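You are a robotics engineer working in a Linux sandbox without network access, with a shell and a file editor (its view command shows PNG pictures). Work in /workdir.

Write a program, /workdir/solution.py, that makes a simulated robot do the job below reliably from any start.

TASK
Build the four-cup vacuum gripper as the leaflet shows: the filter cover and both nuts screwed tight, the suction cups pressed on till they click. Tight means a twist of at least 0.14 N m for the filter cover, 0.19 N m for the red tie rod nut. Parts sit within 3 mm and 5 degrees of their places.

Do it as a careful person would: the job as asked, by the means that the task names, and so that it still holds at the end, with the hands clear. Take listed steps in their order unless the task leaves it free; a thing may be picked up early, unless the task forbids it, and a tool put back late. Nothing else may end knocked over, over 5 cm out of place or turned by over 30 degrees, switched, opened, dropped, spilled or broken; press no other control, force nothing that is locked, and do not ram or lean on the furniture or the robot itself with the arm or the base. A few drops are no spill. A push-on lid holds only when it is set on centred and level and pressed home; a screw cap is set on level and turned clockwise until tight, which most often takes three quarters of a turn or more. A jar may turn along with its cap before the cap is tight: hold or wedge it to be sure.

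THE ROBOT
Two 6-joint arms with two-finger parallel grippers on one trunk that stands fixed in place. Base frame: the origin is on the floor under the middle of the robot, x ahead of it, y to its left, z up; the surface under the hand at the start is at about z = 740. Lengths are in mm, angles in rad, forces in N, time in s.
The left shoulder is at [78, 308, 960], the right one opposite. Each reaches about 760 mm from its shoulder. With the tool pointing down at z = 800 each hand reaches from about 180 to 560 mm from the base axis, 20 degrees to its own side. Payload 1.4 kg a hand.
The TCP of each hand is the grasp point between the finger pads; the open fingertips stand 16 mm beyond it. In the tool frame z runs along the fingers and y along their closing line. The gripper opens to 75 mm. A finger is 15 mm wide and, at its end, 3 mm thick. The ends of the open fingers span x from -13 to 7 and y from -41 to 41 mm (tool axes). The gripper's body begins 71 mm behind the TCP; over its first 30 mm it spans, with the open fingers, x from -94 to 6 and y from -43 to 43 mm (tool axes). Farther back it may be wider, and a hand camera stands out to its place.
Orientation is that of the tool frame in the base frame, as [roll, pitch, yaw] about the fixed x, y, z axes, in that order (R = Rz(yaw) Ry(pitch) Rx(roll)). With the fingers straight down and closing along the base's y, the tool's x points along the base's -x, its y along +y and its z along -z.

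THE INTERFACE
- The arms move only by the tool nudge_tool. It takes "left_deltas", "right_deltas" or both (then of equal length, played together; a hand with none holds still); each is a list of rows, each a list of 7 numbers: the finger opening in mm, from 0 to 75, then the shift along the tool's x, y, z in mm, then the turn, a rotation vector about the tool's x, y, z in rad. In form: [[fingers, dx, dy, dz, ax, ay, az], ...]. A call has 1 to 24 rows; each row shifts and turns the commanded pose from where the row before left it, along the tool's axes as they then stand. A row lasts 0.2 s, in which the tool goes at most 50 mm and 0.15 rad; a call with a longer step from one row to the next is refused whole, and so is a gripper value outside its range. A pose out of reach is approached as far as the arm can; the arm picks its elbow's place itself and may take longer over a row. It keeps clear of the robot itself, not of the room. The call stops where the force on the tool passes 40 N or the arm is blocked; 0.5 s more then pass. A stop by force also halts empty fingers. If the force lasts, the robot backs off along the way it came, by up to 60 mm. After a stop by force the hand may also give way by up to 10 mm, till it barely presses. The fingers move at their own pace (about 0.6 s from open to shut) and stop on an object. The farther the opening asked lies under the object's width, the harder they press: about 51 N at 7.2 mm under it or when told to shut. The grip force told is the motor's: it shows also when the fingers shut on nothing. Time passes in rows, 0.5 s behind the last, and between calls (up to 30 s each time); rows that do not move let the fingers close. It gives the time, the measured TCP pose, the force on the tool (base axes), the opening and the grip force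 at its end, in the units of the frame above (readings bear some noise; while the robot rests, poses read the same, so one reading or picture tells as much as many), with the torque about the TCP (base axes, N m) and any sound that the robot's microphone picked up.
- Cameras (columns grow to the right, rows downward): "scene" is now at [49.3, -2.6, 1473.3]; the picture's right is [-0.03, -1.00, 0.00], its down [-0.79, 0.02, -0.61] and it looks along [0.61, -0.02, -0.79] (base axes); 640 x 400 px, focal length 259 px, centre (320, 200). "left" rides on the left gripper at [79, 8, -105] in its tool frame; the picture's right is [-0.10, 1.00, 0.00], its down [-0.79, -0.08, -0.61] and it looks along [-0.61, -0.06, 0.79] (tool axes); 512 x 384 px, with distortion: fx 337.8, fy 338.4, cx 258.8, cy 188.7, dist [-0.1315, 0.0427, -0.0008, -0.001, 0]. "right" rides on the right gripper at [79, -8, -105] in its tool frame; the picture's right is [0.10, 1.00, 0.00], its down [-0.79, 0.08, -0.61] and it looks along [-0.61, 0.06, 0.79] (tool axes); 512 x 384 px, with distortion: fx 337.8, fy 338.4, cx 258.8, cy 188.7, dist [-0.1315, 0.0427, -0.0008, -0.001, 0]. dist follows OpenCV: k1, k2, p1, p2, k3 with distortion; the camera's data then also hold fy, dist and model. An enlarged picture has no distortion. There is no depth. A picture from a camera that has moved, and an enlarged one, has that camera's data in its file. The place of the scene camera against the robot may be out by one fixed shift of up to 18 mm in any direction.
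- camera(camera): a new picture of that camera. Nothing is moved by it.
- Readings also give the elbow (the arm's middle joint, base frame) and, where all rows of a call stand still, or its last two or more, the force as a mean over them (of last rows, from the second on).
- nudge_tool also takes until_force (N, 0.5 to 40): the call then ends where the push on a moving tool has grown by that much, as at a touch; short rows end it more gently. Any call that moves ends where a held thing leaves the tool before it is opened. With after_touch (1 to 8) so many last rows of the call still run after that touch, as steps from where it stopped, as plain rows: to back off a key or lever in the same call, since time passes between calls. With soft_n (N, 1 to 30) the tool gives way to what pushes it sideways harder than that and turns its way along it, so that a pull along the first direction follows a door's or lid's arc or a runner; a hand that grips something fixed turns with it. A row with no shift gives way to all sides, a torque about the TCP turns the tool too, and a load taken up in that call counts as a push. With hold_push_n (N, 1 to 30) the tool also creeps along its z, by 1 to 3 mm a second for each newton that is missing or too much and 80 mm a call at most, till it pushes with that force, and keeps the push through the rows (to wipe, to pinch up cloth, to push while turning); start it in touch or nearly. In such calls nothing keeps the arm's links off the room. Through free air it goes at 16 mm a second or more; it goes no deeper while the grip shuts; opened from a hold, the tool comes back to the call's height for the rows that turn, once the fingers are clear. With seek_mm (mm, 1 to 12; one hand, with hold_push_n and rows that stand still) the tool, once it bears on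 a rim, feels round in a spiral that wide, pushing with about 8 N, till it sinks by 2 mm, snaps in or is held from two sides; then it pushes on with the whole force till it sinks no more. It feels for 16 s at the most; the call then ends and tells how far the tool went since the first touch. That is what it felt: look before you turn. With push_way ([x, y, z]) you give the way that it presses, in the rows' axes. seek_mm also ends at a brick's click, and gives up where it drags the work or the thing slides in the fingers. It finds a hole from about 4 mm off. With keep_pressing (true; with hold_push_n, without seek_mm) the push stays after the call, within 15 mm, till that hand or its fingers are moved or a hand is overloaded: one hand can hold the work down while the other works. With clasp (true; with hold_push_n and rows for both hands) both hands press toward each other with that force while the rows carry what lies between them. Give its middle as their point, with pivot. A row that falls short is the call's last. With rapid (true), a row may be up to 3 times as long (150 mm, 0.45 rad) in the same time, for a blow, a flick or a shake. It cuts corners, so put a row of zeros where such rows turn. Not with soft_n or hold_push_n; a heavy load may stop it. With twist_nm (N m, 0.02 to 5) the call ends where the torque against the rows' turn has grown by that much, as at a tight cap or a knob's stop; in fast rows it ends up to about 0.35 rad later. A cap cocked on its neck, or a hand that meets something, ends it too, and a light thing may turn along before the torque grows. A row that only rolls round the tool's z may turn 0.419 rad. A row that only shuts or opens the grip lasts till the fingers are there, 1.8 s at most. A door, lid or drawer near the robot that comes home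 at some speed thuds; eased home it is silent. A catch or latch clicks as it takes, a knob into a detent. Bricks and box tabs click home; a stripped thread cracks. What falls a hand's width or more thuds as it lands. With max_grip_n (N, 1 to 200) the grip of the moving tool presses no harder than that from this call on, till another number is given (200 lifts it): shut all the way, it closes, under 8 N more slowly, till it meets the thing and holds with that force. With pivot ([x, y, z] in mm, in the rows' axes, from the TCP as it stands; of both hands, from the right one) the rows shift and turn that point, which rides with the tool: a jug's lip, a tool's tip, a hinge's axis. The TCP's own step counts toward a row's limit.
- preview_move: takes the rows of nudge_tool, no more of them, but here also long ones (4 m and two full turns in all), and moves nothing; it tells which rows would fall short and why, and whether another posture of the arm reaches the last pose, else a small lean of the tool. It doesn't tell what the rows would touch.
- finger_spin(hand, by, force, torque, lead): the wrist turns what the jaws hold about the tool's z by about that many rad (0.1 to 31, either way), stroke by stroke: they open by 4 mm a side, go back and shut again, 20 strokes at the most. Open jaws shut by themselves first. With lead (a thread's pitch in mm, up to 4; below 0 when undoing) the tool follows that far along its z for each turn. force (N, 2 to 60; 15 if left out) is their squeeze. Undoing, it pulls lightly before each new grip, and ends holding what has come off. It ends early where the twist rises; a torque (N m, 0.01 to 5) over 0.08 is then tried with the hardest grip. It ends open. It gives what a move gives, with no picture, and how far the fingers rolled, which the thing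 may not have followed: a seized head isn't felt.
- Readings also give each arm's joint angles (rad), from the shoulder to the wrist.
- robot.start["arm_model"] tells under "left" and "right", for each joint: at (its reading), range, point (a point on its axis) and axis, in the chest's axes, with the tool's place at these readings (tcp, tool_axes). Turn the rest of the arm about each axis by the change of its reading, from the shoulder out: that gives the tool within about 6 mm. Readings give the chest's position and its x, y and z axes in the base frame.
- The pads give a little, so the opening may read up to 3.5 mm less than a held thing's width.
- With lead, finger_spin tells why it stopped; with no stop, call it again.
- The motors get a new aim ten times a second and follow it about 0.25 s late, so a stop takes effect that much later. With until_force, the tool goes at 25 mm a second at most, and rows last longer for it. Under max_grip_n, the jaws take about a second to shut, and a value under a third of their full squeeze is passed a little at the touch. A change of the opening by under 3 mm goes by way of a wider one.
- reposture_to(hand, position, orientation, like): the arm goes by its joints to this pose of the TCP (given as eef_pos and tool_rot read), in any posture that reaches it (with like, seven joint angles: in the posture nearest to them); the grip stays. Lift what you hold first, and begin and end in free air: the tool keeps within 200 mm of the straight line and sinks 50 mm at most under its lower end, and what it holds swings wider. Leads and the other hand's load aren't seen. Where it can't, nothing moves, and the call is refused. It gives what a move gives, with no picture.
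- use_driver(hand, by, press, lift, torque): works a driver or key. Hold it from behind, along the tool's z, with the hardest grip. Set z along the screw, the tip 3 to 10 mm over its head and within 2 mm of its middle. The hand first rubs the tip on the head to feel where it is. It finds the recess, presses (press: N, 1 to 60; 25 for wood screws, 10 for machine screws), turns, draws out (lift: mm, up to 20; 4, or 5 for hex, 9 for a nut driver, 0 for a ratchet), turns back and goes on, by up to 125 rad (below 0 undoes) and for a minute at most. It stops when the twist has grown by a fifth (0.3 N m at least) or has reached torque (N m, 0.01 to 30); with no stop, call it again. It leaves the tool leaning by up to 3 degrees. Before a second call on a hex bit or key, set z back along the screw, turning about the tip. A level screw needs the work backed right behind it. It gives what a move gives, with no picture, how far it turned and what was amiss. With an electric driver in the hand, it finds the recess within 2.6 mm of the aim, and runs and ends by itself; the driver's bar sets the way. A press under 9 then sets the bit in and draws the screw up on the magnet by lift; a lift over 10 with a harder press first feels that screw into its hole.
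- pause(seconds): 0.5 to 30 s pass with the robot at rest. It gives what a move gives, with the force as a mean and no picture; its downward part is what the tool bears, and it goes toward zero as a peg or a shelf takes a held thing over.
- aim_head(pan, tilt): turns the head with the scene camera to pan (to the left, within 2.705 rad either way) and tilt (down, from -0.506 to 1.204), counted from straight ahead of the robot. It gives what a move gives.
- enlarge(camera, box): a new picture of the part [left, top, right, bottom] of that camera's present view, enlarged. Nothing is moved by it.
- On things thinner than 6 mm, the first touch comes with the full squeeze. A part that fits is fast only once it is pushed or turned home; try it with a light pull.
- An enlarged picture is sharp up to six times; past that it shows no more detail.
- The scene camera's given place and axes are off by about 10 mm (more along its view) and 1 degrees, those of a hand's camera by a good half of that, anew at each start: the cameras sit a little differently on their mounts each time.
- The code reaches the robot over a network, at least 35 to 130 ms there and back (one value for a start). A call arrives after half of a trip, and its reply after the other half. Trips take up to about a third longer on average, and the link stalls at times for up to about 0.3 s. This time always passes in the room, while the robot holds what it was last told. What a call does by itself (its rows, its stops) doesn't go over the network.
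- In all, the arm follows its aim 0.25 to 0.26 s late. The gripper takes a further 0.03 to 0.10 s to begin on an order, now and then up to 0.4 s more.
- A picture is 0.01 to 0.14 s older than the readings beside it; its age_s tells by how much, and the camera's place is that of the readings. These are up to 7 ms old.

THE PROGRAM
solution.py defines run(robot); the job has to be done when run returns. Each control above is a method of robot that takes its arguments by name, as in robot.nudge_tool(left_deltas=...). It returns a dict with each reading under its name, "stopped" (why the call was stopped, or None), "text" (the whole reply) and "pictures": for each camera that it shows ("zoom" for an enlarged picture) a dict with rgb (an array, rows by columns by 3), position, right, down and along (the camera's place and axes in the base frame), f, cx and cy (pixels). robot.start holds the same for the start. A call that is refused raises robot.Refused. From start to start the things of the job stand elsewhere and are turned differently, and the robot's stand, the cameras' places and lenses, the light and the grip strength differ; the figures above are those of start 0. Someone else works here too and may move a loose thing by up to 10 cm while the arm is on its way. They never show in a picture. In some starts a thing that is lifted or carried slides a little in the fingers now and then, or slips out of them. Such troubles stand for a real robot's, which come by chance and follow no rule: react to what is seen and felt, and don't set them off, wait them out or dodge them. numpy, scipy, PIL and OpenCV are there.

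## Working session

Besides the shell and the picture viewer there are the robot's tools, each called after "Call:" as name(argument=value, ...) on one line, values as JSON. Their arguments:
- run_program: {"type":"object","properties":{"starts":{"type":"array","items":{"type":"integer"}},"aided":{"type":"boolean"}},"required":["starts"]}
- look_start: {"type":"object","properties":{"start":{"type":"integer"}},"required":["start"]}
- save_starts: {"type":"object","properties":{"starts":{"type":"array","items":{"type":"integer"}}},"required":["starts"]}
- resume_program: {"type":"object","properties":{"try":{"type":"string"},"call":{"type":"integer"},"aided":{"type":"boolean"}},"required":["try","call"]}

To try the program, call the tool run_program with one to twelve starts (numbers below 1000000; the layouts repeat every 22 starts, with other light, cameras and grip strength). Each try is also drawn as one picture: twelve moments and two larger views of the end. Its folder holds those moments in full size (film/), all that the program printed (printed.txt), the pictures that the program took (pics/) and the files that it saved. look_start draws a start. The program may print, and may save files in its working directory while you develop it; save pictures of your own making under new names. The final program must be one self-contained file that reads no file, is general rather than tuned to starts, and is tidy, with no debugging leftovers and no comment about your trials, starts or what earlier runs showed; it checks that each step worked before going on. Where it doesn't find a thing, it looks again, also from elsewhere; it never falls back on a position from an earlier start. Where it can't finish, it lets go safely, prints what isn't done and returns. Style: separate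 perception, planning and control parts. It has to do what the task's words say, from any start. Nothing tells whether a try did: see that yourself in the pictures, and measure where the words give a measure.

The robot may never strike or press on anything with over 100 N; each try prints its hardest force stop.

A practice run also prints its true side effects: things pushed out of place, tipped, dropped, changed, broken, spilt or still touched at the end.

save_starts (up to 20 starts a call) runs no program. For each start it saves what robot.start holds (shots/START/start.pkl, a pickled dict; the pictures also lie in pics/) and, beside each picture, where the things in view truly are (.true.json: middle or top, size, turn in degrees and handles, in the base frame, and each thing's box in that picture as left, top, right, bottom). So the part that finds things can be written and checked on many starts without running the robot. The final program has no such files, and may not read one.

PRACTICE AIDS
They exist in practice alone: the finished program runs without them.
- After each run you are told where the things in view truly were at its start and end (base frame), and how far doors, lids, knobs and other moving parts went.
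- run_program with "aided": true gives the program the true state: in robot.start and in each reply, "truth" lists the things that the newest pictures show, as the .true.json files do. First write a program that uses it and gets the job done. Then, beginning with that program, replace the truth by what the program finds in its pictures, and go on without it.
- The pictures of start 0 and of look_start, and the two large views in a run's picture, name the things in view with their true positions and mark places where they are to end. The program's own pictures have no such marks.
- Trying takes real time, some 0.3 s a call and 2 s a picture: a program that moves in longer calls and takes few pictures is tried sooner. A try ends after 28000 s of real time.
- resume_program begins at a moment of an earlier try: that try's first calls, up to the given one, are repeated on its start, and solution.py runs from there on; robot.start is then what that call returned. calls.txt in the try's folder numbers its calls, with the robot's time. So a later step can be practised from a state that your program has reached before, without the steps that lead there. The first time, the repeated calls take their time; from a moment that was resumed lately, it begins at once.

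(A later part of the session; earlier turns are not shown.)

```bash
cd /workdir; cat src/g_world.py src/f_calibrate.py
```

```text
# ======================================================================================
# Perception: the state of the table
# ======================================================================================

ROUND_KINDS = (FILTER, COVER, SPACER, SPRING, PLUNGER, NUT, CUP)
TABLE_POINTS = np.array([(x, y, TABLE_Z) for x in range(280, 700, 15) for y in range(-600, 700, 15)], float)


class Setback(Exception):
    """A step did not work out; it may be tried again."""


class Impasse(Exception):
    """A step has been tried often enough."""


class World:
    """What is known of the table: its top, the leaflet, the boards, the assembly and the loose parts."""

    def __init__(self):
        self.table, self.leaflet, self.scene_pose = None, None, None
        self.boards, self.loose, self.seen_close, self.filled, self.site = [], [], [], {}, None
        self.assembly, self.carried = Thing(FLANGE, Pose(None, TABLE_Z * UP)), False

    def things(self, *without):
        standing = self.boards + [self.leaflet] + [self.assembly] * (not self.carried) + self.loose
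        return [thing for thing in standing if thing not in without]

    def bodies(self, *without):
        return bodies_of(self.things(*without))

    def wanted(self, kind):
        return sum(slot.kind is kind and slot not in self.filled for slot in SLOTS)

    def fill(self, slot, height=0.0):
        """Enters a part as being in its place, so far over its seat."""
        self.filled[slot] = height
        self.assembly = self.assembly_without(None)

    def vacate(self, slot):
        self.filled.pop(slot, None)
        self.assembly = self.assembly_without(None)

    def assembly_without(self, slot):
        shape = Shape().join(FLANGE.shape, (0, 0, 0))
        for other, over in self.filled.items():
            if other is not slot:
                shape.join(other.kind.shape, other.at + over * UP)
        return Thing(FLANGE, self.assembly.pose, shape)

    def seat(self, slot):
        return Thing(slot.kind, self.assembly.pose * Pose(None, slot.at))

    def forget(self, thing):
        self.loose = [other for other in self.loose if other is not thing]

    def remove(self, thing):
        self.forget(thing)
        self.carried = thing is self.assembly

    def add(self, thing):
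        if thing.kind is FLANGE:
            self.assembly, self.carried = thing.at(Pose(rot_z(thing.pose.yaw), (*thing.pose.p[:2], TABLE_Z))), False
            return self.assembly
        self.loose.append(thing)
        self.seen_close.append(thing)
        return thing

    def replace(self, old, new):
        self.remove(old)
        return self.add(new)

    def read(self, picture, pose):
        """Finds everything anew in a picture of the whole table. What a hand has seen from close by is kept,
        and so is what was known before and may only be hidden now."""
        view = View(picture, self.scene_pose or pose)
        view = View(picture, view.pose, table_balance(view, TABLE_POINTS))
        table = self.table or Table(view)
        evidence = Evidence(view, 4, [], table)
        leaflet = self.leaflet or best_match(evidence, Thing(LEAFLET, Pose()), [
            table.frame * Pose(rot_z(yaw * RAD), (450, 0, 0)) for yaw in range(-20, 21, 5)], 120)
        boards = [find_large(evidence, Thing(kind, Pose(None, TABLE_Z * UP)), np.arange(-48, 49, 6) * RAD, 1)
                  for kind in BOARDS]
        if leaflet:
            evidence.paint(leaflet.body)
        assembly = find_large(evidence, self.assembly, self.assembly.pose.yaw + np.arange(-90, 90, 6) * RAD)
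        if None in boards + [assembly, leaflet]:
            raise Setback('the flange, a board or the leaflet is not in view')
        if self.scene_pose is None:
            start = view.pose
            for _ in range(2):
                view.pose = level_camera(view, boards + [assembly])
            foot = view.on_level(View(picture, start).project(leaflet.pose.p), TABLE_Z)
            self.leaflet = refined(view, leaflet.at(Pose(leaflet.pose.R, foot)))
            self.scene_pose, self.table, self.boards, self.assembly = view.pose, Table(view), boards, assembly
        else:
            self.boards, self.assembly = [refined(view, board) for board in boards], refined(view, assembly)
        former, self.carried = self.loose, False
        self.loose = [thing for thing in former if thing in self.seen_close]
        evidence = Evidence(view, 4, self.bodies(), self.table)
        for kind in (CARRIER, KEEPER):
            bar = self.missing(kind) and find_large(evidence, Thing(kind, Pose(None, (TABLE_Z + 6) * UP)), np.arange(0, 180, 6) * RAD)
            if bar:
                self.loose.append(sight_bar(evidence, bar, self.bodies(), self.boards, 0.5).thing)
                evidence.paint(self.loose[-1].body)
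        self.add_round_parts(view, 0.5)
        for thing in former:
            if self.missing(thing.kind) and all(norm(thing.middle - other.middle) > 15 for other in self.loose):
                self.loose.append(thing)
        return view

    def parts(self, kind):
        return [thing for thing in self.loose if thing.kind is kind]

    def missing(self, kind):
        return self.wanted(kind) - len(self.parts(kind))

    def add_round_parts(self, view, height_error):
        """Enters the likeliest of the parts in a view that are still missing."""
        kinds = [kind for kind in ROUND_KINDS if self.missing(kind)]
        evidence = Evidence(view, 2, self.bodies(), self.table)
        for sighting in find_round_parts(evidence, kinds, self.bodies(), self.boards, height_error):
            if self.missing(sighting.thing.kind):
                self.loose.append(sighting.thing)


def sight_part(view, thing, world):
    """The sighting of a thing in a close view of the place where it should be; a round one may have tipped over."""
    others = world.bodies(thing)
    evidence = Evidence(view, 2 ** max(1, round(math.log2(view.scale(thing.middle) / 0.9))), others)
    guess = thing.at(evidence.match(*thing.body, 15)[2])
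    if thing.kind in (CARRIER, KEEPER):
        return sight_bar(evidence, guess, others, world.boards, 1.5)
    guesses = [guess]
    if thing.kind.round:
        other = explain_blob(evidence, view.project(guess.middle), [thing.kind], others, world.boards, 1.0)
        guesses += [other.thing] if other else []
    return max((Sighting(guess, evidence, others, 1.0, (16, 8, 6, 4, 3, 2, 2)) for guess in guesses), key=lambda s: s.worth)


def sight_assembly(view, assembly, others):
    """The fit of the assembly to a view; whatever is amiss with the model of the arm becomes part of its pose."""
    near = fit_edges([view], [assembly.body], others, (12, 8, 6, 4, 3, 2, 2), pose_prior((3, 3, 0.8), (0.004, 0.004, 0.02)))
    far = fit_edges([view], [assembly.body], others, (32, 32, 24, 16, 12, 8, 6, 4, 3, 2, 2), pose_prior((8, 8, 0.8), (0.004, 0.004, 0.1)))
    return far if far.support > near.support + 0.03 else near


def sight_load(view, held, tool, others):
    """The pose of a part that is pinched between the fingers, and the share of its edges that agree. Rings
    are easily taken for one another, so shifts are tried first. A spring shows too little of its height and tilt."""
    shift, turn = ((0.8, 0.3, 0.1), vec(0.002, 0.003, 0.002)) if held.kind is SPRING else ((0.8, 0.4, 0.8), vec(0.03, 0.04, 0.01))

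    def fitted(pose, reaches, prior):
        fit = fit_edges([view], [(held.shape, pose)], others, reaches, prior, tool(PAD))
        return fit.motion * pose, fit.support

    tries = [fitted(held.pose.shifted(x * tool.R[:, 0]), (8, 6, 4, 3), pose_prior(shift, turn / 4, tool.R))
             for x in (0, -1.2, 1.2, -2.4, 2.4, -3.6, 3.6)]
    pose = max(tries, key=lambda t: t[1] - 0.005 * norm(t[0].p - held.pose.p))[0]
    near = fitted(pose, (4, 3, 2, 2), pose_prior(shift, turn, tool.R))
    far = fitted(held.pose, (32, 24, 16, 12, 8, 6, 4, 3, 2, 2), 0.2 * pose_prior(shift, turn, tool.R))
    return far if far[1] > near[1] + 0.05 else near


def sight_height(view, seated, others, most):
    """How far over its seat a part is seen, and the share of its edges that agree with that."""
    prior, tries = pose_prior((0.4, 0.4, 1.5), (0.01, 0.01, 0.01)), []
    for height in np.arange(0, most, 2.5):
        pose = seated.pose.shifted(height * UP)
        fit = fit_edges([view], [(seated.shape, pose)], others, (6, 4, 3, 2), prior)
        tries.append(((fit.motion * pose).p[2] - seated.pose.p[2], fit.support))
    return max(tries, key=lambda t: t[1])


# ======================================================================================
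# Perception: where the hands and their cameras truly are
# ======================================================================================

class ArmModel:
    """Takes the joint readings of an arm to the true poses of its tool and its camera. It learns the
    joints' zero errors, their sag under weight, the place of the arm and the seat of the camera."""

    ZEROS, PLACE, SAG, SEAT = slice(0, 6), slice(6, 12), slice(12, 16), slice(16, 22)
    USUAL = np.r_[np.zeros(12), 0.0, 0.0, 0.09, 0.13, np.zeros(6)]
    SPREAD = np.r_[0.02, 0.03, 0.03, 0.05, 0.04, 0.05, [22] * 3, [0.02] * 3, 0.02, 0.02, 0.04, 0.04, [4] * 3, [0.008] * 3]
    ROUGHNESS = vec(0.6, 0.6, 0.6, 0.003, 0.003, 0.003)
    GAZE = Pose(None, (0, 0, 230))

    def __init__(self, hand):
        self.hand = hand
        self.forget()

    def forget(self):
        self.sightings, self.seat_seen, self.seat_weight = [], nominal_mount(self.hand), np.zeros((6, 6))
        self.adopt(self.USUAL)

    def adopt(self, values):
        self.values = values
        self.place = Pose(None, shoulder(self.hand)).nudged(values[self.PLACE]) * Pose(None, -shoulder(self.hand))
        self.mount = nominal_mount(self.hand).nudged(values[self.SEAT])

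    def bend(self, q):
        """How far the joints truly stand from their readings."""
        frames = arm_frames(self.hand, q)
        weight_at = frames[-1]((-40, 0, -90))
        axes = [frames[1].R[:, 1]] * 3 + [SIDE[self.hand] * frames[4].R[:, 0]]
        levers = [axis[1] * (weight_at - frame.p)[0] - axis[0] * (weight_at - frame.p)[1]
                  for axis, frame in zip(axes, frames[1:5])]
        return self.values[self.ZEROS] + np.r_[0, self.values[self.SAG] * levers / 1000, 0]

    def tool(self, q):
        return self.place * tool_pose(self.hand, q + self.bend(q))

    def camera(self, q):
        return self.tool(q) * self.mount

    def joints(self, pose):
        """The readings at which the tool has this pose; NaN if there are none."""
        local = self.place.inv() * pose
        true = joints_for(self.hand, local.R, local.p)
        return true - self.bend(true - self.bend(true))

    def rough_joints(self, R, p):
        """As joints, for a stack of poses and without the sag."""
        back = self.place.inv()
        return joints_for(self.hand, back.R @ R, back(p)) - self.values[self.ZEROS]

    def learn_seat(self, mount, information):
        self.seat_seen, self.seat_weight = mount, np.linalg.cholesky(information + 1e-9 * np.eye(6)).T
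        self.refit()

    def learn(self, q, camera, information):
        """Enters a camera pose that was measured at these readings, with its information about the gaze point."""
        spread = np.linalg.inv(information + 1e-6 * np.eye(6)) + np.diag(self.ROUGHNESS ** 2)
        self.sightings.append((q, camera * self.GAZE, np.linalg.cholesky(np.linalg.inv(spread)).T))
        self.refit()

    def misfits(self):
        return [weight @ (self.camera(q) * self.GAZE).twist_to(seen) for q, seen, weight in self.sightings]

    def refit(self):
        def residuals(x):
            self.adopt(self.USUAL + x * self.SPREAD)
            softened = [m / (1 + m @ m / 25) ** 0.25 for m in self.misfits()]
            return np.concatenate([x, self.seat_weight @ self.mount.twist_to(self.seat_seen)] + softened)

        residuals(least_squares(residuals, (self.values - self.USUAL) / self.SPREAD, method='lm', ftol=1e-4).x)


def camera_shifted(view, shift):
    """The pose of a camera that has been turned so that its picture moves by so many pixels."""
    return Pose(turn_onto(view.rays(view.centre + shift), view.rays(view.centre)) @ view.pose.R, view.pose.p)


def locate_camera(view, landmarks, others, lost):
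    """The fit that puts the camera of a view right among known bodies. If it is lost, it first
    slides and turns their image over the picture."""
    if lost:
        evidence, start, tries = Evidence(view, 4), view.pose, []
        for roll in np.arange(-6, 6.1, 1.5) * RAD:
            evidence.view.pose = start * Pose(rot_z(roll))
            worth, _, shift = evidence.slide(landmarks, 20, 0.3)
            tries.append((worth, camera_shifted(evidence.view, shift)))
        view.pose = max(tries, key=lambda t: t[0])[1]
    for reaches in ((16, 12, 10, 8, 6, 5) if lost else (8, 6, 4), (4, 3, 2, 2)):
        gaze = view.pose * ArmModel.GAZE
        fit = fit_edges([view], landmarks, others, reaches, pose_prior(12, 0.05), gaze.p)
        view.pose = fit.motion.inv() * view.pose
    return fit


def locate_fingers(shots, mount):
    """The seat of a hand's camera from (picture, opening) pairs in which the fingers stand out against
    the table: its pose in the tool frame, the information about it, and the share of edges that agree."""
    views = [(View(picture, mount), [(finger_shape(opening), Pose())]) for picture, opening in shots]
    evidence = Evidence(views[0][0], 1)
    shift = evidence.slide(views[0][1], 40, 20.0)[2]
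    seat = mount.shifted(140 * (evidence.view.rays(evidence.view.centre) - evidence.view.rays(evidence.view.centre + shift)))
    prior = pose_prior(4, 0.008)
    for reach in (10, 8, 6, 4, 3, 2, 2, 2):
        rows = []
        for view, fingers in views:
            view.pose = seat
            outline = Outline(view, fingers)
            rows.append((-edge_jacobian(view, outline, seat.p), *find_edges(view, outline, reach)))
        step, information, support = solve_edges(rows, reach, prior, mount.twist_to(seat))
        seat = seat.nudged(step)
    return seat, information, support
```

```bash
cd /workdir; cat tmp/lg.sh tmp/mv.sh; for s in 0 2 3 5 6 7 10 11 12 17 18 19; do echo "== $s"; grep -E "SETBACK|TIME LIMIT|GIVEN|REFUSED" runs/022_start$s/log.txt | cut -c1-110; tail -1 runs/022_start$s/log.txt | cut -c1-100; done
```

```text
#!/bin/bash
# lg.sh run from to : compact log lines between calls
awk -F'[][ ]' -v a=$2 -v b=$3 '$2>=a && $2<=b' runs/$1/log.txt | sed -E 's/ +/ /g; s/\[ /[/g; s/ \]/]/g; s/^\[([0-9]+) [0-9]+s\]/\1/' | cut -c1-${4:-170}
#!/bin/bash
awk -F'[][ ]' -v a=$2 -v b=$3 '$2>=a && $2<=b' runs/$1/moves.txt | sed -E "s/'push_way': [^}]*//; s/; the commanded pose.*//" | cut -c1-${4:-200}
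== 0
[1129 2167s] CHECKPOINT end
== 2
[324 541s] SETBACK the spacer is not where it was
[341 557s] SETBACK the spacer is not where it was
[358 573s] SETBACK the spacer is not where it was
[375 588s] SETBACK the spacer is not where it was
[392 604s] SETBACK the spacer is not where it was
[392 604s] SETBACK the spacer is not where it was
== 3
[306 524s] SETBACK the spacer has slipped out of the fingers
[326 550s] SETBACK the arm was stopped on its way: stopped in row 13 (left hand): the held thing left the tool
[511 810s] SETBACK the spacer could not be brought into the right grip
[692 1059s] SETBACK the spacer could not be brought into the right grip
[877 1322s] SETBACK the spacer could not be brought into the right grip
[877 1322s] SETBACK the spacer could not be brought into the right grip
== 5
[328 555s] SETBACK the carrier bar is not where it was
[505 920s] SETBACK the spring does not go into its place
[604 1077s] SETBACK the plunger is not where it was
[630 1103s] SETBACK the fingers missed the plunger
[656 1128s] SETBACK the fingers missed the plunger
[742 1276s] SETBACK the fingers missed the plunger
[1223 2262s] SETBACK the fingers missed the suction cup
[1249 2291s] SETBACK the fingers missed the suction cup
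[1275 2320s] SETBACK the fingers missed the suction cup
[1301 2350s] SETBACK the fingers missed the suction cup
[1327 2380s] SETBACK the fingers missed the suction cup
[1327 2380s] SETBACK the fingers missed the suction cup
== 6
[92 163s] SETBACK the plunger is not where it was
[111 192s] SETBACK the fingers missed the flange
[130 220s] SETBACK the fingers missed the flange
[149 249s] SETBACK the fingers missed the flange
[932 1734s] SETBACK the nut is not where it was
[1266 2388s] CHECKPOINT end
== 7
[488 829s] SETBACK the fingers missed the plunger
[586 983s] SETBACK the fingers missed the plunger
[612 1010s] SETBACK the fingers missed the plunger
[638 1037s] SETBACK the fingers missed the plunger
[1213 2159s] CHECKPOINT end
== 10
[539 899s] SETBACK the fingers missed the plunger
[1062 1904s] CHECKPOINT end
== 11
[567 995s] SETBACK the fingers missed the plunger
[1135 2129s] CHECKPOINT end
== 12
[477 800s] SETBACK the plunger has slipped out of the fingers
[496 819s] SETBACK the fingers missed the plunger
[547 887s] SETBACK the plunger is not where it was
[566 912s] SETBACK the fingers missed the plunger
[621 995s] SETBACK the fingers missed the plunger
[663 1051s] SETBACK the fingers missed the plunger
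[684 1085s] SETBACK the arm was stopped on its way: stopped in row 2 (left hand): the held thing left the tool
[1243 2184s] CHECKPOINT end
== 17
[59 91s] SETBACK no clear way for the arm was found
[59 91s] SETBACK no clear way for the arm was found
[59 91s] SETBACK no clear way for the arm was found
[59 91s] SETBACK no clear way for the arm was found
[59 91s] SETBACK no clear way for the arm was found
[59 91s] SETBACK no clear way for the arm was found
== 18
[92 167s] SETBACK the filter cover is not where it was
[152 265s] SETBACK the fingers missed the filter cover
[173 298s] SETBACK the fingers missed the filter cover
[194 332s] SETBACK the fingers missed the filter cover
[215 365s] SETBACK the fingers missed the filter cover
[236 398s] SETBACK the fingers missed the filter cover
[236 398s] SETBACK the fingers missed the filter cover
== 19
[132 195s] SETBACK the flange has slipped out of the fingers
[159 227s] SETBACK the arm was stopped on its way: stopped in row 9 (left hand): the held thing left the tool;
[216 309s] SETBACK the filter element is not where it was
[663 1095s] SETBACK the plunger has slipped out of the fingers
[1231 2175s] CHECKPOINT end
```

```bash
cd /workdir; for s in 0 6 7 10 11 12 19; do echo "== $s"; grep -E "TIGHTEN" runs/022_start$s/log.txt | cut -c1-190; done
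```

```text
== 0
[322 551s] TIGHTEN 9.0 [0.07 0.14 0.14 0.18 0.27 0.23 0.26] [-0.4   0.37 -1.02] [0.1 0.5 2.9] 
[808 1534s] TIGHTEN 9.0 [0.05 0.15 0.17 0.24 0.26 0.32 0.29 0.48] [ 0.05  0.3  -1.34] [-0.3 -0.3  3.6] 
[979 1902s] TIGHTEN 9.0 [0.11 0.19 0.18 0.15 0.28 0.27 0.26 0.35] [-0.68 -0.02 -1.1 ] [-0.3  0.7  3.4] 
== 6
[341 588s] TIGHTEN 9.0 [0.15 0.17 0.19 0.21 0.27 0.29] [-1.94  2.54 -1.55] [-0.   0.4  2.9] 
[925 1724s] TIGHTEN 9.0 [0.11 0.15 0.24 0.28 0.35 0.31] [-0.67 -0.89 -1.46] [-0.   0.6  3.1] 
[1116 2133s] TIGHTEN 9.0 [0.07 0.11 0.13 0.2  0.19 0.27 0.35 0.25 0.25] [ 0.41 -0.46 -1.95] [-0.2  0.2  2.7] 
== 7
[285 462s] TIGHTEN 9.0 [0.16 0.14 0.2  0.2  0.23 0.24 0.35] [-0.34 -0.55 -0.92] [-0.1  0.1  3.1] 
[870 1506s] TIGHTEN 9.0 [0.1  0.16 0.16 0.2  0.24 0.3  0.32 0.41] [-0.21 -0.49 -1.03] [-0.2  0.9  3.7] 
[1046 1886s] TIGHTEN 9.0 [0.11 0.16 0.11 0.17 0.18 0.26 0.29 0.32 0.37] [-0.4  -0.74 -1.69] [-0.3  0.4  3.6] 
== 10
[285 463s] TIGHTEN 9.0 [0.05 0.1  0.15 0.12 0.14 0.17 0.28 0.3  0.38] [ 2.34 -1.02 -0.45] [-0.3 -0.1  3.1] 
[774 1352s] TIGHTEN 9.0 [0.12 0.12 0.15 0.17 0.15 0.26 0.26 0.25 0.28 0.35] [ 0.53 -0.17 -1.32] [-0.5 -0.1  3.8] 
[929 1693s] TIGHTEN 9.0 [0.07 0.14 0.16 0.22 0.24 0.36 0.39] [-0.36 -1.07 -1.31] [-0.2  0.1  3.7] 
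== 11
[262 434s] TIGHTEN 9.0 [0.21 0.21 0.16 0.35 0.31] [-0.75  0.31 -0.99] [0.  0.4 2.4] 
[809 1482s] TIGHTEN 9.0 [0.07 0.09 0.25 0.21 0.21 0.29 0.31 0.32] [-0.31 -0.8  -0.92] [-0.6  0.4  3.6] 
[966 1837s] TIGHTEN 9.0 [0.13 0.1  0.2  0.24 0.29 0.28 0.34] [ 0.45 -1.93 -1.54] [-0.4 -0.2  3.3] 
== 12
[262 438s] TIGHTEN 9.0 [0.14 0.16 0.2  0.28 0.33] [-1.21  1.07 -1.39] [-0.2  0.1  2.9] 
[925 1584s] TIGHTEN 9.0 [0.12 0.17 0.16 0.21 0.2  0.31 0.35 0.33] [-0.18 -1.31 -1.75] [-0.4  0.4  3.4] 
[1094 1951s] TIGHTEN 9.0 [0.1  0.07 0.16 0.21 0.24 0.33 0.47] [-0.68 -0.64 -1.31] [-0.2 -0.1  3.7] 
== 19
[390 585s] TIGHTEN 9.0 [0.18 0.23 0.26 0.25 0.24 0.28] [-0.12 -0.21 -0.71] [-0.2 -0.1  2.9] 
[924 1602s] TIGHTEN 9.0 [0.04 0.08 0.11 0.18 0.23 0.27 0.31 0.34] [-0.2  -0.95 -0.85] [-0.2  0.2  3.5] 
[1098 1964s] TIGHTEN 9.0 [0.07 0.13 0.1  0.22 0.24 0.31 0.35 0.37] [ 1.7  -0.26 -0.27] [-0.1 -0.   4.1] 
```

```bash
cd /workdir; tmp/lg.sh 022_start6 55 215 170; echo; tmp/lg.sh 022_start2 300 392 170
```

```text
63 calibrated 5 [2.23 1.55 1.58 1.91 2.29]
74 SURVEY missing [] TRUE[-1.5 4.7 -0.] tilt0 yaw-88.0
74 CHECKPOINT ready
74 SITE [410. 140. 740.] 70 ['plunger']
74 PLAN plunger [353.88 155.98 770.24] l dir0 lean-12 sl-12 op29 > l dir105 lean-12 sl-12 op29 1.5 final
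76 sight plunger 0.76 0.66 [-1.62 -0.73 0.03] [-0.1 0. -0.] TRUE[-0.3 5.7 -0.3] tilt0 yaw-44.0
79 at grip [0.61 -0.34 0.46] [-0.1 -0.2 -0.1]
82 load 0.37 [3.52 -0.23 -0.1] [0.1 0. -0.] at [-0.12 -0.23 9.41] 11.0 TRUE[-0.8 5.8 -1.] tilt6 yaw-44.0
85 load 0.37 [0.04 -0.03 -0.19] [0.1 0.2 0.] at [-0.08 -0.26 9.22] 11.0 TRUE[-0.9 1.9 -1.2] tilt7 yaw60.0
85 put down 0.0
92 sight plunger 0.0 0.0 [-411.31 400.93 0.] [0. -0. -105.] TRUE[430.4 -429.7 -20.2] tilt90 yaw28.0
92 SETBACK the plunger is not where it was
103 SURVEY missing [] TRUE[-1.5 4.7 -0.] tilt0 yaw-88.0
103 SITE [410. 140. 740.] 70 []
103 PLAN flange [455.47 154.34 796.] l dir-87 lean-6 sl-6 op55 > l dir70 lean-6 sl-6 op55 0.0 final
105 sight flange 0.78 0.75 [-0.58 -0.74 -0.91] [-0.1 0. -0.3] TRUE[-0.9 5.3 0.9] tilt0 yaw-88.0
108 at grip [-1.38 1.29 -21.08] [0.4 -0.2 0.5]
109 width 14.1 38
111 SETBACK the fingers missed the flange
122 SURVEY missing [] TRUE[-1.4 4.8 -0.] tilt0 yaw-83.0
122 SITE [410. 140. 740.] 70 []
122 PLAN flange [458.36 147.15 796.] l dir-81 lean-6 sl-6 op55 > l dir70 lean-6 sl-6 op55 0.0 final
124 sight flange 0.79 0.77 [-0.29 -0.04 -0.49] [-0.1 0. -0.6] TRUE[-1.1 4.8 0.5] tilt0 yaw-83.0
127 at grip [-3.8 2.84 -20.16] [1.1 0.5 0.4]
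128 width 0.4 38
130 SETBACK the fingers missed the flange
141 SURVEY missing [] TRUE[-2.1 5. -0.] tilt0 yaw-78.0
141 SITE [410. 140. 740.] 70 []
141 PLAN flange [462.1 139.98 796.01] l dir-77 lean-6 sl-6 op55 > l dir70 lean-6 sl-6 op55 0.0 final
143 sight flange 0.79 0.76 [-0.62 -0.17 -0.69] [-0.1 0. -0.1] TRUE[-1.5 5.1 0.7] tilt0 yaw-78.0
146 at grip [-3.22 1.92 -20.32] [1. 0.4 0.3]
147 width 0.4 38
149 SETBACK the fingers missed the flange
160 SURVEY missing [] TRUE[-2.4 4.2 -0.] tilt0 yaw-74.0
160 SITE [410. 140. 740.] 70 []
160 PLAN flange [465.42 132.8 796.01] l dir-73 lean6 sl6 op55 > l dir70 lean6 sl6 op55 0.0 final
162 sight flange 0.8 0.85 [-0.09 -0.13 -0.88] [-0.1 -0.1 0.1] TRUE[-2.3 4.3 0.9] tilt0 yaw-74.0
165 at grip [-0.55 0.17 -7.85] [0.2 -0. 0.2]
168 load 0.75 [-1.48 -0.1 1.67] [-0.7 -0.3 -0.4] at [0.06 -0.1 18.29] 37.6 TRUE[-2.3 5.7 -0.8] tilt0 yaw-73.0
171 load 0.8 [-0.07 -0.08 0.11] [-0. -0.1 0.] at [-0.01 -0.18 18.4] 37.6 TRUE[-1.9 4.3 -0.9] tilt1 yaw69.0
171 put down 0.0
178 sight flange 0.83 0.85 [0.52 -0.02 -0.47] [0. -0.1 -0.2] TRUE[-1.5 4.3 0.5] tilt0 yaw69.0
178 CHECKPOINT before filter element 0.0
178 PLAN filter element [512.33 490.17 760.99] l dir120 lean0 sl0 op33 > l dir0 lean0 sl0 op33 0.0 final
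180 sight filter element 0.72 0.52 [-0. 0.04 -0.43] [0.2 0. -0.] TRUE[2.7 2.8 0.4] tilt0 yaw-154.0
183 at grip [-1.07 1.02 0.24] [-0.1 -0.2 0.2]
186 load 0.89 [-0.53 -0.06 -0.12] [0.2 -0.2 0.] at [-2.18 -0.06 8.14] 16.0 TRUE[3.1 1.6 -0.3] tilt1 yaw-154.0
189 assembly 0.76 796 [-0.55 -1.83 0.24] [0. -0.1 -0.] TRUE[-0.9 6.2 -0.2] tilt0 yaw69.0
191 assembly 0.73 757 [-0.57 -0.86 0.06] [-0.1 -0.2 -0.1] TRUE[-0.3 7. -0.1] tilt0 yaw69.0
192 load 0.93 [0. 0.01 0.04] [0. 0.2 0.] at [-2.18 -0.05 8.18] 16.0 TRUE[-0.8 6.7 0.2] tilt0 yaw86.0
195 before 0 0 [0.45 -0.16 1.36] [-0.1 -0. 0.2]
196 tap [1.45 -1.58 13.01] [-0.1 -0.3 0.2] [0.3, 0.7, 3.5]
197 seek [2.21 0.37 12.29] [-0.6 -0.6 -0.1] [-3.0, -0.4, 5.5] 
200 assembly 0.74 746 [0.8 1.46 0.31] [-0. -0.2 0.2] TRUE[-1.1 5.5 -0.3] tilt0 yaw69.0
201 load 0.92 [0.01 -0. -0.03] [0. -0.1 -0.] at [-2.17 -0.06 8.15] 16.0 TRUE[-2.2 5. 0.3] tilt1 yaw86.0
204 before 0 0 [0.44 -0.1 3.61] [0. 0.2 0.]
205 tap [-0.42 0.01 8.] [-0.1 -0. 0.] [0.5, -0.8, -0.1]
206 SHORT filter element 0.0 [-0.55 0.2 1.1] [-0. -0.2 0.] [-0.3, 0.6, 3.4]
210 assembly 0.74 865 [-0.46 -0.5 0.33] [-0. -0.1 -0.2] TRUE[-0.7 6. -0.3] tilt0 yaw69.0
210 VERIFY filter element 0.5 0.9 TRUE[-1.8 6. -0.3] tilt0 yaw86.0
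210 CHECKPOINT before filter cover 0.0
210 PLAN filter cover [574.37 215.32 751.76] l dir-120 lean0 sl0 op48 > l dir15 lean0 sl0 op42 1.2 final
212 sight filter cover 0.68 0.79 [0.27 1.27 0.57] [-0.1 -0.1 -0.] TRUE[-1.6 1.4 -0.3] tilt0 yaw31.0
215 at grip [-1.58 0.21 -2.15] [-0.1 0. -0.]

300 sight spacer 0.62 0.53 [-0.08 0.2 0.29] [0. -0. -0.] TRUE[-0.9 13.2 -0.3] tilt0 yaw30.0
303 at grip [-0.38 0.16 -0.15] [-0.1 -0.2 0.2]
306 load 0.57 [0.59 -0.19 0.69] [0.2 0.9 0.] at [-1.18 -0.19 8.33] 21.1 TRUE[-0.6 13. 0.2] tilt1 yaw30.0
309 assembly 0.82 227 [-0.07 -0.78 0.1] [0.1 -0. -0.3] TRUE[-5. 19. -0.1] tilt0 yaw48.0
311 assembly 0.83 219 [0.62 0.61 -0.11] [0. -0. 0.1] TRUE[-5.6 18.3 0.1] tilt0 yaw48.0
312 load 0.73 [1.75 0.22 -1.89] [0.2 -1.1 0.] at [0.57 0.03 6.44] 20.8 TRUE[-7.1 19.6 -1.2] tilt0 yaw143.0
315 before 0 0 [-0.37 0.84 3.09] [0.2 0.3 0.2]
316 tap [0.46 -0.54 95.11] [-0.1 -0.2 -0.1] [-1.2, 0.4, 0.5]
317 SHORT spacer 7.8 [-0.18 -0.4 7.53] [0. -0.1 -0.] [0.1, -0.1, -0.1]
321 assembly 0.79 392 [-0.32 0.14 -0.21] [0.1 -0. 0.] TRUE[-5.3 18.2 0.2] tilt0 yaw48.0
321 VERIFY spacer 0.3 0.75 TRUE[-6.1 18.8 0.3] tilt0 yaw144.0
321 CHECKPOINT before spacer 80.0
321 PLAN spacer [640.98 250.05 761.98] l dir0 lean42 sl42 op39 > l dir60 lean42 sl42 op39 1.8 stop
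324 sight spacer 0.63 0.13 [0.24 -0.86 0.68] [0. -0.4 0.1] TRUE[-3.1 12.8 -0.7] tilt0 yaw-132.0
324 SETBACK the spacer is not where it was
339 SURVEY missing [] TRUE[-6.1 17.7 0.] tilt0 yaw48.0
339 PLAN spacer [640.97 250.03 761.99] l dir0 lean42 sl42 op39 > l dir60 lean42 sl42 op39 1.8 stop
341 sight spacer 0.63 0.13 [0.31 -0.07 0.77] [-0. -0.5 0.1] TRUE[-3.1 12. -0.8] tilt0 yaw-132.0
341 SETBACK the spacer is not where it was
356 SURVEY missing [] TRUE[-6.1 17.7 0.] tilt0 yaw48.0
356 PLAN spacer [640.96 250.05 761.99] l dir0 lean42 sl42 op39 > l dir60 lean42 sl42 op39 1.8 stop
358 sight spacer 0.65 0.13 [0.06 -0.23 1.38] [-0.1 -0.5 0.1] TRUE[-2.8 12.2 -1.4] tilt0 yaw-132.0
358 SETBACK the spacer is not where it was
373 SURVEY missing [] TRUE[-6.1 17.7 0.] tilt0 yaw48.0
373 PLAN spacer [640.98 250.04 761.99] l dir0 lean42 sl42 op39 > l dir60 lean42 sl42 op39 1.8 stop
375 sight spacer 0.64 0.13 [0.25 -0.46 0.81] [-0.1 -0.5 0.1] TRUE[-3. 12.4 -0.8] tilt0 yaw-132.0
375 SETBACK the spacer is not where it was
390 SURVEY missing [] TRUE[-6.1 17.7 0.] tilt0 yaw48.0
390 PLAN spacer [640.95 250.06 761.99] l dir0 lean42 sl42 op39 > l dir60 lean42 sl42 op39 1.8 stop
392 sight spacer 0.64 0.13 [0.17 -0.81 0.92] [-0. -0.4 0.1] TRUE[-3. 12.7 -0.9] tilt0 yaw-132.0
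392 SETBACK the spacer is not where it was
```

```bash
cd /workdir; cat src/e_find.py
```

```text
# ======================================================================================
# Perception: finding things by their colours and outlines
# ======================================================================================

# Colours are log(red / green) and log(blue / green), counted from the colour of the table.
GROUND_COLOUR = {NOTHING: (0, 0), GREEN: (-0.085, -0.085), BEIGE: (0.125, -0.07)}
GREY_COLOUR = vec(0.075, 0.085)
HUES = {BRASS: (0.28, -0.96), RED: (1, 0.03), TEAL: (-1, 0.08), BLUE: (-0.7, 0.7)}
GREYS = (METAL, MIRROR, WIRE, WHITE)
EDGE_WORTH = 3.0
BORDER = 50
UPRIGHT_BONUS = 1.15


def ramp(value, low, high):
    return np.clip((value - low) / (high - low), 0, 1)


def pixel_grid(low, high):
    return np.stack(np.meshgrid(np.arange(low[0], high[0]), np.arange(low[1], high[1])), axis=-1).astype(float)


def window(image, low, high):
    """A rectangle cut from an image, filled with zeros where it lies outside."""
    cut = np.zeros((high[1] - low[1], high[0] - low[0]), np.float32)
    (u0, v0), (u1, v1) = np.maximum(low, 0), np.minimum(high, image.shape[::-1])
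    if u1 > u0 and v1 > v0:
        cut[v0 - low[1]:v1 - low[1], u0 - low[0]:u1 - low[0]] = image[v0:v1, u0:u1]
    return cut


def chroma(rgb):
    level = np.log(rgb + 6)
    return level[..., ::2] - level[..., 1:2]


def silhouette(view, bodies):
    """The materials that some bodies show in a view, and the first and last pixel of their box."""
    corners = view.project(np.concatenate([pose(shape.box_corners) for shape, pose in bodies]))
    low = np.clip(np.floor(corners.min(0)) - 1, -BORDER, view.size + BORDER - 2).astype(int)
    high = np.clip(np.ceil(corners.max(0)) + 2, low + 2, view.size + BORDER).astype(int)
    rays = view.rays(pixel_grid(low, high))
    return cast_all(bodies, view.pose.p, rays.reshape(-1, 3))[1].reshape(rays.shape[:2]), low, high


class Evidence:
    """For each material, how much each pixel of a view speaks for a yet unknown thing made of it.
    It is reckoned on a picture with so many times fewer pixels each way as `factor` says."""

    def __init__(self, view, factor, known=(), table=None):
        self.fine, self.view, self.maps = view, view.reduced(factor), {}
        self.known = np.zeros(self.view.rgb.shape[:2], int)
        self.open = self.view.rgb.max(-1) > 0
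        if table:
            self.open &= table.holds(self.view.on_level(pixel_grid((0, 0), self.view.size.astype(int)), TABLE_Z), 1)
        for body in known:
            self.paint(body)
        self.hidden = np.zeros(self.open.shape, bool)
        for body in self.view.occluders():
            self.hidden |= self.shown(body) > 0
        self.open &= ~self.hidden
        ground = np.zeros(self.known.shape + (2,), np.float32)
        for material, colour in GROUND_COLOUR.items():
            ground[self.known == material] = colour
        colour, bright = chroma(self.view.rgb), np.log(self.view.rgb[..., 1] + 6)
        bare = self.open & ~self.view.glare & (self.known <= BEIGE) & (np.linalg.norm(colour - ground, axis=-1) < 0.05)
        if bare.sum() > 200:
            colour -= np.median((colour - ground)[bare], axis=0)
        self.bright = bright - (np.median(bright[bare]) if bare.sum() > 200 else np.percentile(bright, 75))
        self.likeness = self.likenesses(colour, ground, self.roughness(factor))
        self.edges = self.edge_field(colour) * ~self.hidden[..., None]

    def roughness(self, factor):
        """How much a surface is striped at the scale of a spring's coils."""
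        grey = np.log(self.fine.reduced(max(1, factor // 2)).rgb[..., 1] + 6)
        ripple = np.clip(600 * np.abs(grey - cv2.GaussianBlur(grey, (0, 0), 1.3)), 0, 255).astype(np.uint8)
        ripple = cv2.resize(cv2.medianBlur(ripple, 11), self.known.shape[::-1], interpolation=cv2.INTER_AREA)
        return ramp(ripple / 600, 0.04, 0.11)

    def likenesses(self, colour, ground, rough):
        strength = np.linalg.norm(colour, axis=-1) + 1e-6
        like = {m: ramp(strength, 0.2, 0.45) * ramp(colour @ hue / strength, 0.8, 0.92) for m, hue in HUES.items()}
        toward, pale = GREY_COLOUR - ground, strength < 0.25
        grey = ((colour - ground) * toward).sum(-1) / (toward ** 2).sum(-1) * pale * ramp(colour[..., 1], -0.07, -0.03)
        grey = np.where(self.view.glare, 0.4, grey)
        like[BLACK] = ramp(-self.bright, 0.7, 1.1) * (strength < 0.3)
        like[METAL] = like[WHITE] = like[PAPER] = ramp(grey, 0.15, 0.55) * (1 - like[BLACK]) * (1 - 0.6 * rough)
        like[MIRROR] = ramp(grey, 0.12, 0.45) * ~self.view.glare
        like[WIRE] = pale * np.maximum(rough * ramp(cv2.blur(grey, (3, 3)), -0.15, 0.15), 0.25 * like[MIRROR])
        for material in (GREEN, BEIGE):
            like[material] = ramp(np.linalg.norm(colour - GROUND_COLOUR[material], axis=-1), 0.07, 0.04)
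        like[BEIGE] = np.maximum(like[BEIGE], 0.5 * self.view.glare)
        return like

    def edge_field(self, colour):
        """Edge strength times the cosine and the sine of twice the direction across the edge."""
        layers = np.dstack([self.bright, 1.5 * np.clip(colour, -0.3, 0.3)]).astype(np.float32)
        gx, gy = cv2.Sobel(layers, -1, 1, 0) / 4, cv2.Sobel(layers, -1, 0, 1) / 4
        field = np.dstack([(gx * gx - gy * gy).sum(-1), 2 * (gx * gy).sum(-1)])
        return field / (np.linalg.norm(field, axis=-1, keepdims=True) + 0.12 ** 2)

    def shown(self, body):
        material, low, _ = silhouette(self.view, [body])
        return window(material, -low, self.view.size.astype(int) - low).astype(int)

    def paint(self, body):
        """Enters a body as known."""
        material = self.shown(body)
        self.known = np.where((material > BEIGE) | (self.known == NOTHING), material, self.known)
        self.open &= material != PAPER
        self.maps = {}

    def near(self, materials):
        return cv2.dilate(np.isin(self.known, materials).astype(np.uint8), np.ones((3, 3))) > 0

    def of(self, material):
        if material not in self.maps:
            taken = self.near(range(METAL, PAPER + 1))
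            if material in ('cos', 'sin'):
                worth = self.edges[..., int(material == 'sin')] * np.where(taken, 0.3, 1.0)
            else:
                like = self.likeness[material] * ~self.near(GREYS + (HOLE, BLACK) if material in GREYS else [material])
                doubt = {MIRROR: 0.05, WHITE: 0.6, PAPER: 0.3}.get(material, 1.0)
                worth = (like - (1 - like) * np.where(taken, 0.15, 1.0) * doubt) * self.open
            self.maps[material] = worth.astype(np.float32)
        return self.maps[material]

    def blobs(self, materials, least):
        """The middle pixels of the patches of `least` mm2 or more that nothing known explains, largest first."""
        mask = np.any([self.of(material) > 0.2 for material in materials], axis=0).astype(np.uint8)
        _, _, stats, middles = cv2.connectedComponentsWithStats(cv2.morphologyEx(mask, cv2.MORPH_CLOSE, np.ones((3, 3))))
        found = [(stat[cv2.CC_STAT_AREA] / self.view.scale(self.view.on_level(middle, TABLE_Z + 20)) ** 2, tuple(middle))
                 for stat, middle in zip(stats[1:], middles[1:]) if stat[cv2.CC_STAT_AREA] > 3]
        return [vec(*middle) for area, middle in sorted(found, reverse=True) if area > least]

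    def slide(self, bodies, steps, scale, others=()):
        """Slides the image of some bodies by up to so many pixels: the best worth (mm2), its share of
        the greatest possible worth, and the shift that has it."""
        material, low, high = silhouette(self.view, bodies)
        layers = {m: (material == m).astype(np.float32) for m in np.unique(material) if m not in (NOTHING, HOLE)}
        outline = Outline(self.view, bodies, others, 1.5, 2 - BORDER)
        if not layers or not len(outline):
            return 0.0, 0.0, np.zeros(2)
        shown = window(~self.hidden, low, high)
        greatest = sum((layer * shown).sum() for layer in layers.values()) + len(outline) * 1.5 * EDGE_WORTH * scale
        u, v = np.clip(np.round(outline.pixels).astype(int) - low, 0, high - low - 1).T
        nx, ny = outline.normals.T
        for name, value in (('cos', nx * nx - ny * ny), ('sin', 2 * nx * ny)):
            layers[name] = np.zeros(material.shape, np.float32)
            np.add.at(layers[name], (v, u), value * 1.5 * EDGE_WORTH * scale)
        worth = sum(cv2.matchTemplate(window(self.of(m), low - steps, high + steps), layer, cv2.TM_CCORR)
                    for m, layer in layers.items())
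        _, best, _, where = cv2.minMaxLoc(worth)
        return best / scale ** 2, best / greatest, vec(*where) - steps

    def match(self, shape, pose, reach):
        """As slide, for one body that moves on its level by up to `reach` mm; gives its pose last."""
        middle = pose(shape.middle)
        scale = self.view.scale(middle)
        worth, share, shift = self.slide([(shape, pose)], math.ceil(reach * scale), scale)
        return worth, share, centred_on(self.view, self.view.project(middle) + shift, shape, pose)


class Thing:
    """A thing of some kind at a pose in the base frame."""

    def __init__(self, kind, pose, shape=None):
        self.kind, self.pose, self.shape = kind, pose, shape or kind.shape

    def at(self, pose):
        return Thing(self.kind, pose, self.shape)

    @property
    def body(self):
        return self.shape, self.pose

    @property
    def middle(self):
        return self.pose(self.shape.middle)

    @property
    def lying(self):
        return abs(self.pose.axis[2]) < 0.7

    @property
    def inverted(self):
        return self.pose.axis[2] <= -0.7


def bodies_of(things):
    return [thing.body for thing in things]


def resting_prior(thing, height_error):
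    """How far a thing that rests on something may be from a first guess of its pose."""
    if not thing.kind.round:
        return pose_prior((8, 8, height_error), (0.01 * height_error, 0.006 * height_error, 0.1), rot_z(thing.pose.yaw))
    if thing.lying:
        return pose_prior((5, 5, height_error + 0.5), (0.02, 0.08, 0.25), rot_z(azimuth(thing.pose.axis)))
    return pose_prior((5, 5, height_error), (0.01, 0.01, 0.1))


def ground_level(spots, boards):
    on_board = [np.all(np.abs(board.pose.inv()(spots)[..., :2]) < BOARD_SIZE / 2, axis=-1) for board in boards]
    return TABLE_Z + BOARD_TOP * np.any(on_board, axis=0)


def box_surface(low, high, spacing):
    axes = [np.linspace(a, b, math.ceil((b - a) / spacing) + 1) for a, b in zip(low, high)]
    points = np.array(list(itertools.product(*axes)))
    return points[np.any((points == low) | (points == high), axis=1)]


@functools.lru_cache(maxsize=None)
def footprint(kind):
    """Points under a thing that stands upright, in its own frame."""
    low, high = kind.shape.box_corners[[0, -1]]
    points = box_surface(low, (*high[:2], low[2]), 4)
    return points[np.isfinite(kind.shape.cast(1e4 * UP, (points * 0.98 - 1e4 * UP) / 1e4)[0])]


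def laid_down(bar, boards):
    """A bar as it comes to rest at its place: on a board, on the table, or slanting from one to the other."""
    flat = Pose(rot_z(bar.pose.yaw), bar.pose.p)
    ground = flat(footprint(bar.kind))
    ground[:, 2] = ground_level(ground, boards)
    planes = ConvexHull(np.r_[ground, [flat.p - 100 * UP]]).equations
    planes = planes[planes[:, 2] > 0.95]
    rises = -(planes[:, :3] @ flat.p + planes[:, 3]) / planes[:, 2]
    return bar.at(Pose(turn_onto(UP, planes[rises.argmin(), :3]) @ flat.R, flat.p + rises.min() * UP))


def resting_poses(kind, spot):
    poses = [kind.upright(spot)] + ([] if kind.reversible else [kind.inverted(spot)])
    return poses + [kind.lying(spot, k * math.pi / 8) for k in range(8 if kind.reversible else 16)]


def centred_on(view, pixel, shape, pose):
    middle = pose(shape.middle)
    return pose.shifted(view.on_level(pixel, middle[2]) - middle)


class Sighting:
    """A guess at a thing after it has been fitted to a view, and how well it explains that view."""

    def __init__(self, thing, evidence, others, height_error, reaches=(4, 3, 2, 2)):
        view = evidence.fine
        self.fit = fit_edges([view], [thing.body], others, reaches, resting_prior(thing, height_error))
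        self.thing = thing.at(self.fit.motion * thing.pose)
        worth, self.share, _ = evidence.match(*self.thing.body, 0)
        length = self.fit.count * OUTLINE_STEP / view.scale(thing.middle)
        self.worth = worth + 2 * EDGE_WORTH * length * (self.fit.support - 0.45)
        self.worth *= 1.0 if self.thing.lying or self.thing.inverted else UPRIGHT_BONUS


def explain_blob(evidence, pixel, kinds, known, boards, height_error):
    """The best sighting of a round part, of any of the kinds and in any resting pose, near a pixel."""
    level = ground_level(evidence.view.on_level(pixel, TABLE_Z + 20), boards)
    sightings = []
    for kind in kinds:
        tries = [evidence.match(kind.shape, centred_on(evidence.view, pixel, kind.shape, pose), 22)
                 for pose in resting_poses(kind, level * UP)]
        tries = sorted(tries[:2], key=lambda t: -t[0]) + sorted(tries[2:], key=lambda t: -t[0])[:2]
        for worth, _, pose in tries:
            if worth < 0.6 * max(t[0] for t in tries):
                continue
            seen = evidence.view.project(pose(kind.shape.middle))
            for ground in (TABLE_Z, TABLE_Z + BOARD_TOP):
                thing = Thing(kind, centred_on(evidence.view, seen, kind.shape, pose.shifted((ground - level) * UP)))
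                if ground_level(thing.middle, boards) == ground:
                    sightings.append(Sighting(thing, evidence, known, height_error))
    return max(sightings, key=lambda s: s.worth, default=None)


def find_round_parts(evidence, kinds, known, boards, height_error):
    """Explains the coloured and the grey patches of a view one by one; the sightings, best first."""
    found, known = [], list(known)
    for materials in ((TEAL,), (RED,), (BRASS,), GREYS):
        suspects = [kind for kind in kinds if kind.material in materials]
        tried = []
        while suspects and len(tried) < 24:
            fresh = [pixel for pixel in evidence.blobs(materials, 50) if all(norm(pixel - t) > 3 for t in tried)]
            if not fresh:
                break
            tried.append(fresh[0])
            best = explain_blob(evidence, fresh[0], suspects, known, boards, height_error)
            if best and best.share > 0.22 and best.worth > 300:
                found.append(best)
                known.append(best.thing.body)
                evidence.paint(best.thing.body)
    return sorted(found, key=lambda s: -s.worth)


def best_match(evidence, thing, guesses, reach):
    """The best matching pose of a large thing within so many mm of any of the guesses, or None."""
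    pose = max([(0.0, 0.0, None)] + [evidence.match(thing.shape, guess, reach) for guess in guesses], key=lambda t: t[0])[2]
    if pose is None:
        return None
    tries = [evidence.match(thing.shape, Pose(rot_z(turn * RAD) @ pose.R, pose.p), 12) for turn in (-3, -1.5, 0, 1.5, 3)]
    return thing.at(max(tries, key=lambda t: t[0])[2])


def find_large(evidence, thing, yaws, seeds=2):
    """A board, a bar or the flange, sought at the largest patches of its material and where it was last."""
    guesses = [centred_on(evidence.view, pixel, thing.shape, Pose(rot_z(yaw), thing.pose.p))
               for pixel in evidence.blobs([thing.kind.material], 300)[:seeds] for yaw in yaws]
    return best_match(evidence, thing, guesses + [thing.pose] * bool(thing.pose.p[0]), 70)


def sight_bar(evidence, guess, others, boards, height_error):
    """The sighting of a bar from a rough guess at its pose."""
    bar = Sighting(guess, evidence, others, 6, (16, 12, 8, 6, 4, 3)).thing
    for _ in range(2):
        seen = evidence.view.project(bar.middle)
        sighting = Sighting(bar.at(centred_on(evidence.view, seen, *laid_down(bar, boards).body)), evidence, others, height_error)
        bar = sighting.thing
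    return sighting


def refined(view, thing, others=()):
    """A large thing that stands flat on the table, fitted to a view."""
    prior = pose_prior((20, 20, 0.1), (1e-3, 1e-3, 0.1))
    return thing.at(fit_edges([view], [thing.body], others, (12, 8, 6, 4, 3, 2, 2), prior, thing.pose.p).motion * thing.pose)


def level_camera(view, things):
    """The camera pose at which the given things lie flat on the table. Their poses are refined too."""
    fits = [fit_edges([view], [thing.body], bodies_of(t for t in things if t is not thing), (12, 10, 8, 6, 4, 3, 2, 2))
            for thing in things]
    seen = [(fit.motion * thing.pose, np.linalg.cholesky(fit.information + 1e-6 * np.eye(6)).T, thing)
            for fit, thing in zip(fits, things)]
    pivot = np.mean([thing.pose.p for thing in things], axis=0)

    def motion(x):
        return Pose(None, pivot).nudged(vec(0, 0, x[0], x[1], x[2], 0)) * Pose(None, -pivot)

    def flat(x, k):
        return Pose(rot_z(x[5 + 3 * k]), (x[3 + 3 * k], x[4 + 3 * k], TABLE_Z))

    def misfit(x):
        middles = [Pose(None, thing.shape.middle) for thing in things]
        return np.concatenate([x[:3] / (30, 0.03, 0.03)] + [
            root @ (motion(x) * pose * middles[k]).twist_to(flat(x, k) * middles[k]) for k, (pose, root, _) in enumerate(seen)])

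    x = least_squares(misfit, np.r_[0, 0, 0, [v for pose, _, _ in seen for v in (*pose.p[:2], pose.yaw)]],
                      x_scale='jac', loss='soft_l1').x
    for k, thing in enumerate(things):
        thing.pose = flat(x, k)
    return motion(x) * view.pose


def straight_border(points):
    """Slope and offset of the line x = slope * y + offset that most of the (x, y) points lie on."""
    ends = points[np.linspace(0, len(points) - 1, 14).astype(int)]
    lines = [np.polyfit((a[1], b[1]), (a[0], b[0]), 1) for a, b in itertools.combinations(ends, 2) if abs(a[1] - b[1]) > 40]
    close = max((np.abs(np.polyval(line, points[:, 1]) - points[:, 0]) < 4 for line in lines), key=np.sum)
    return np.polyfit(points[close, 1], points[close, 0], 1)


class Table:
    """The table top: a frame in the middle of its front edge with x pointing across it, and its half length."""

    DEPTH = 560.0

    def __init__(self, view):
        x, y = np.meshgrid(np.arange(150.0, 900, 2), np.arange(-900.0, 900, 2), indexing='ij')
        ground = np.dstack([x, y, np.full(x.shape, TABLE_Z)])
        pixels = view.project(ground)
        rgb = view.sample(cv2.GaussianBlur(view.rgb, (0, 0), 1.5), pixels)
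        seen = view.holds(pixels, 4) & (rgb[..., 1] > 0)
        lit = rgb[..., 1] > 0.45 * np.median(rgb[seen][:, 1])
        colour = chroma(rgb)
        top = seen & lit & ((colour.sum(-1) < 0.07) & (np.abs(colour).max(-1) < 0.16))
        _, labels, stats, _ = cv2.connectedComponentsWithStats(
            cv2.morphologyEx(top.astype(np.uint8), cv2.MORPH_OPEN, np.ones((5, 5))))
        top = labels == 1 + stats[1:, cv2.CC_STAT_AREA].argmax()
        columns = np.flatnonzero(top.any(0) & (np.abs(y[0]) < 520))
        slope, offset = straight_border(ground[top.argmax(0)[columns], columns][:, :2])
        frame = Pose(rot_z(-math.atan(slope)), (offset, 0, TABLE_Z))
        right, left = np.percentile(frame.inv()(ground[top])[:, 1], (0.15, 99.85))
        self.frame, self.half = frame * Pose(None, (0, (left + right) / 2, 0)), (left - right) / 2

    def holds(self, points, margin=0.0):
        local = self.frame.inv()(points)
        return (local[..., 0] > margin) & (local[..., 0] < self.DEPTH) & (np.abs(local[..., 1]) < self.half - margin)
```

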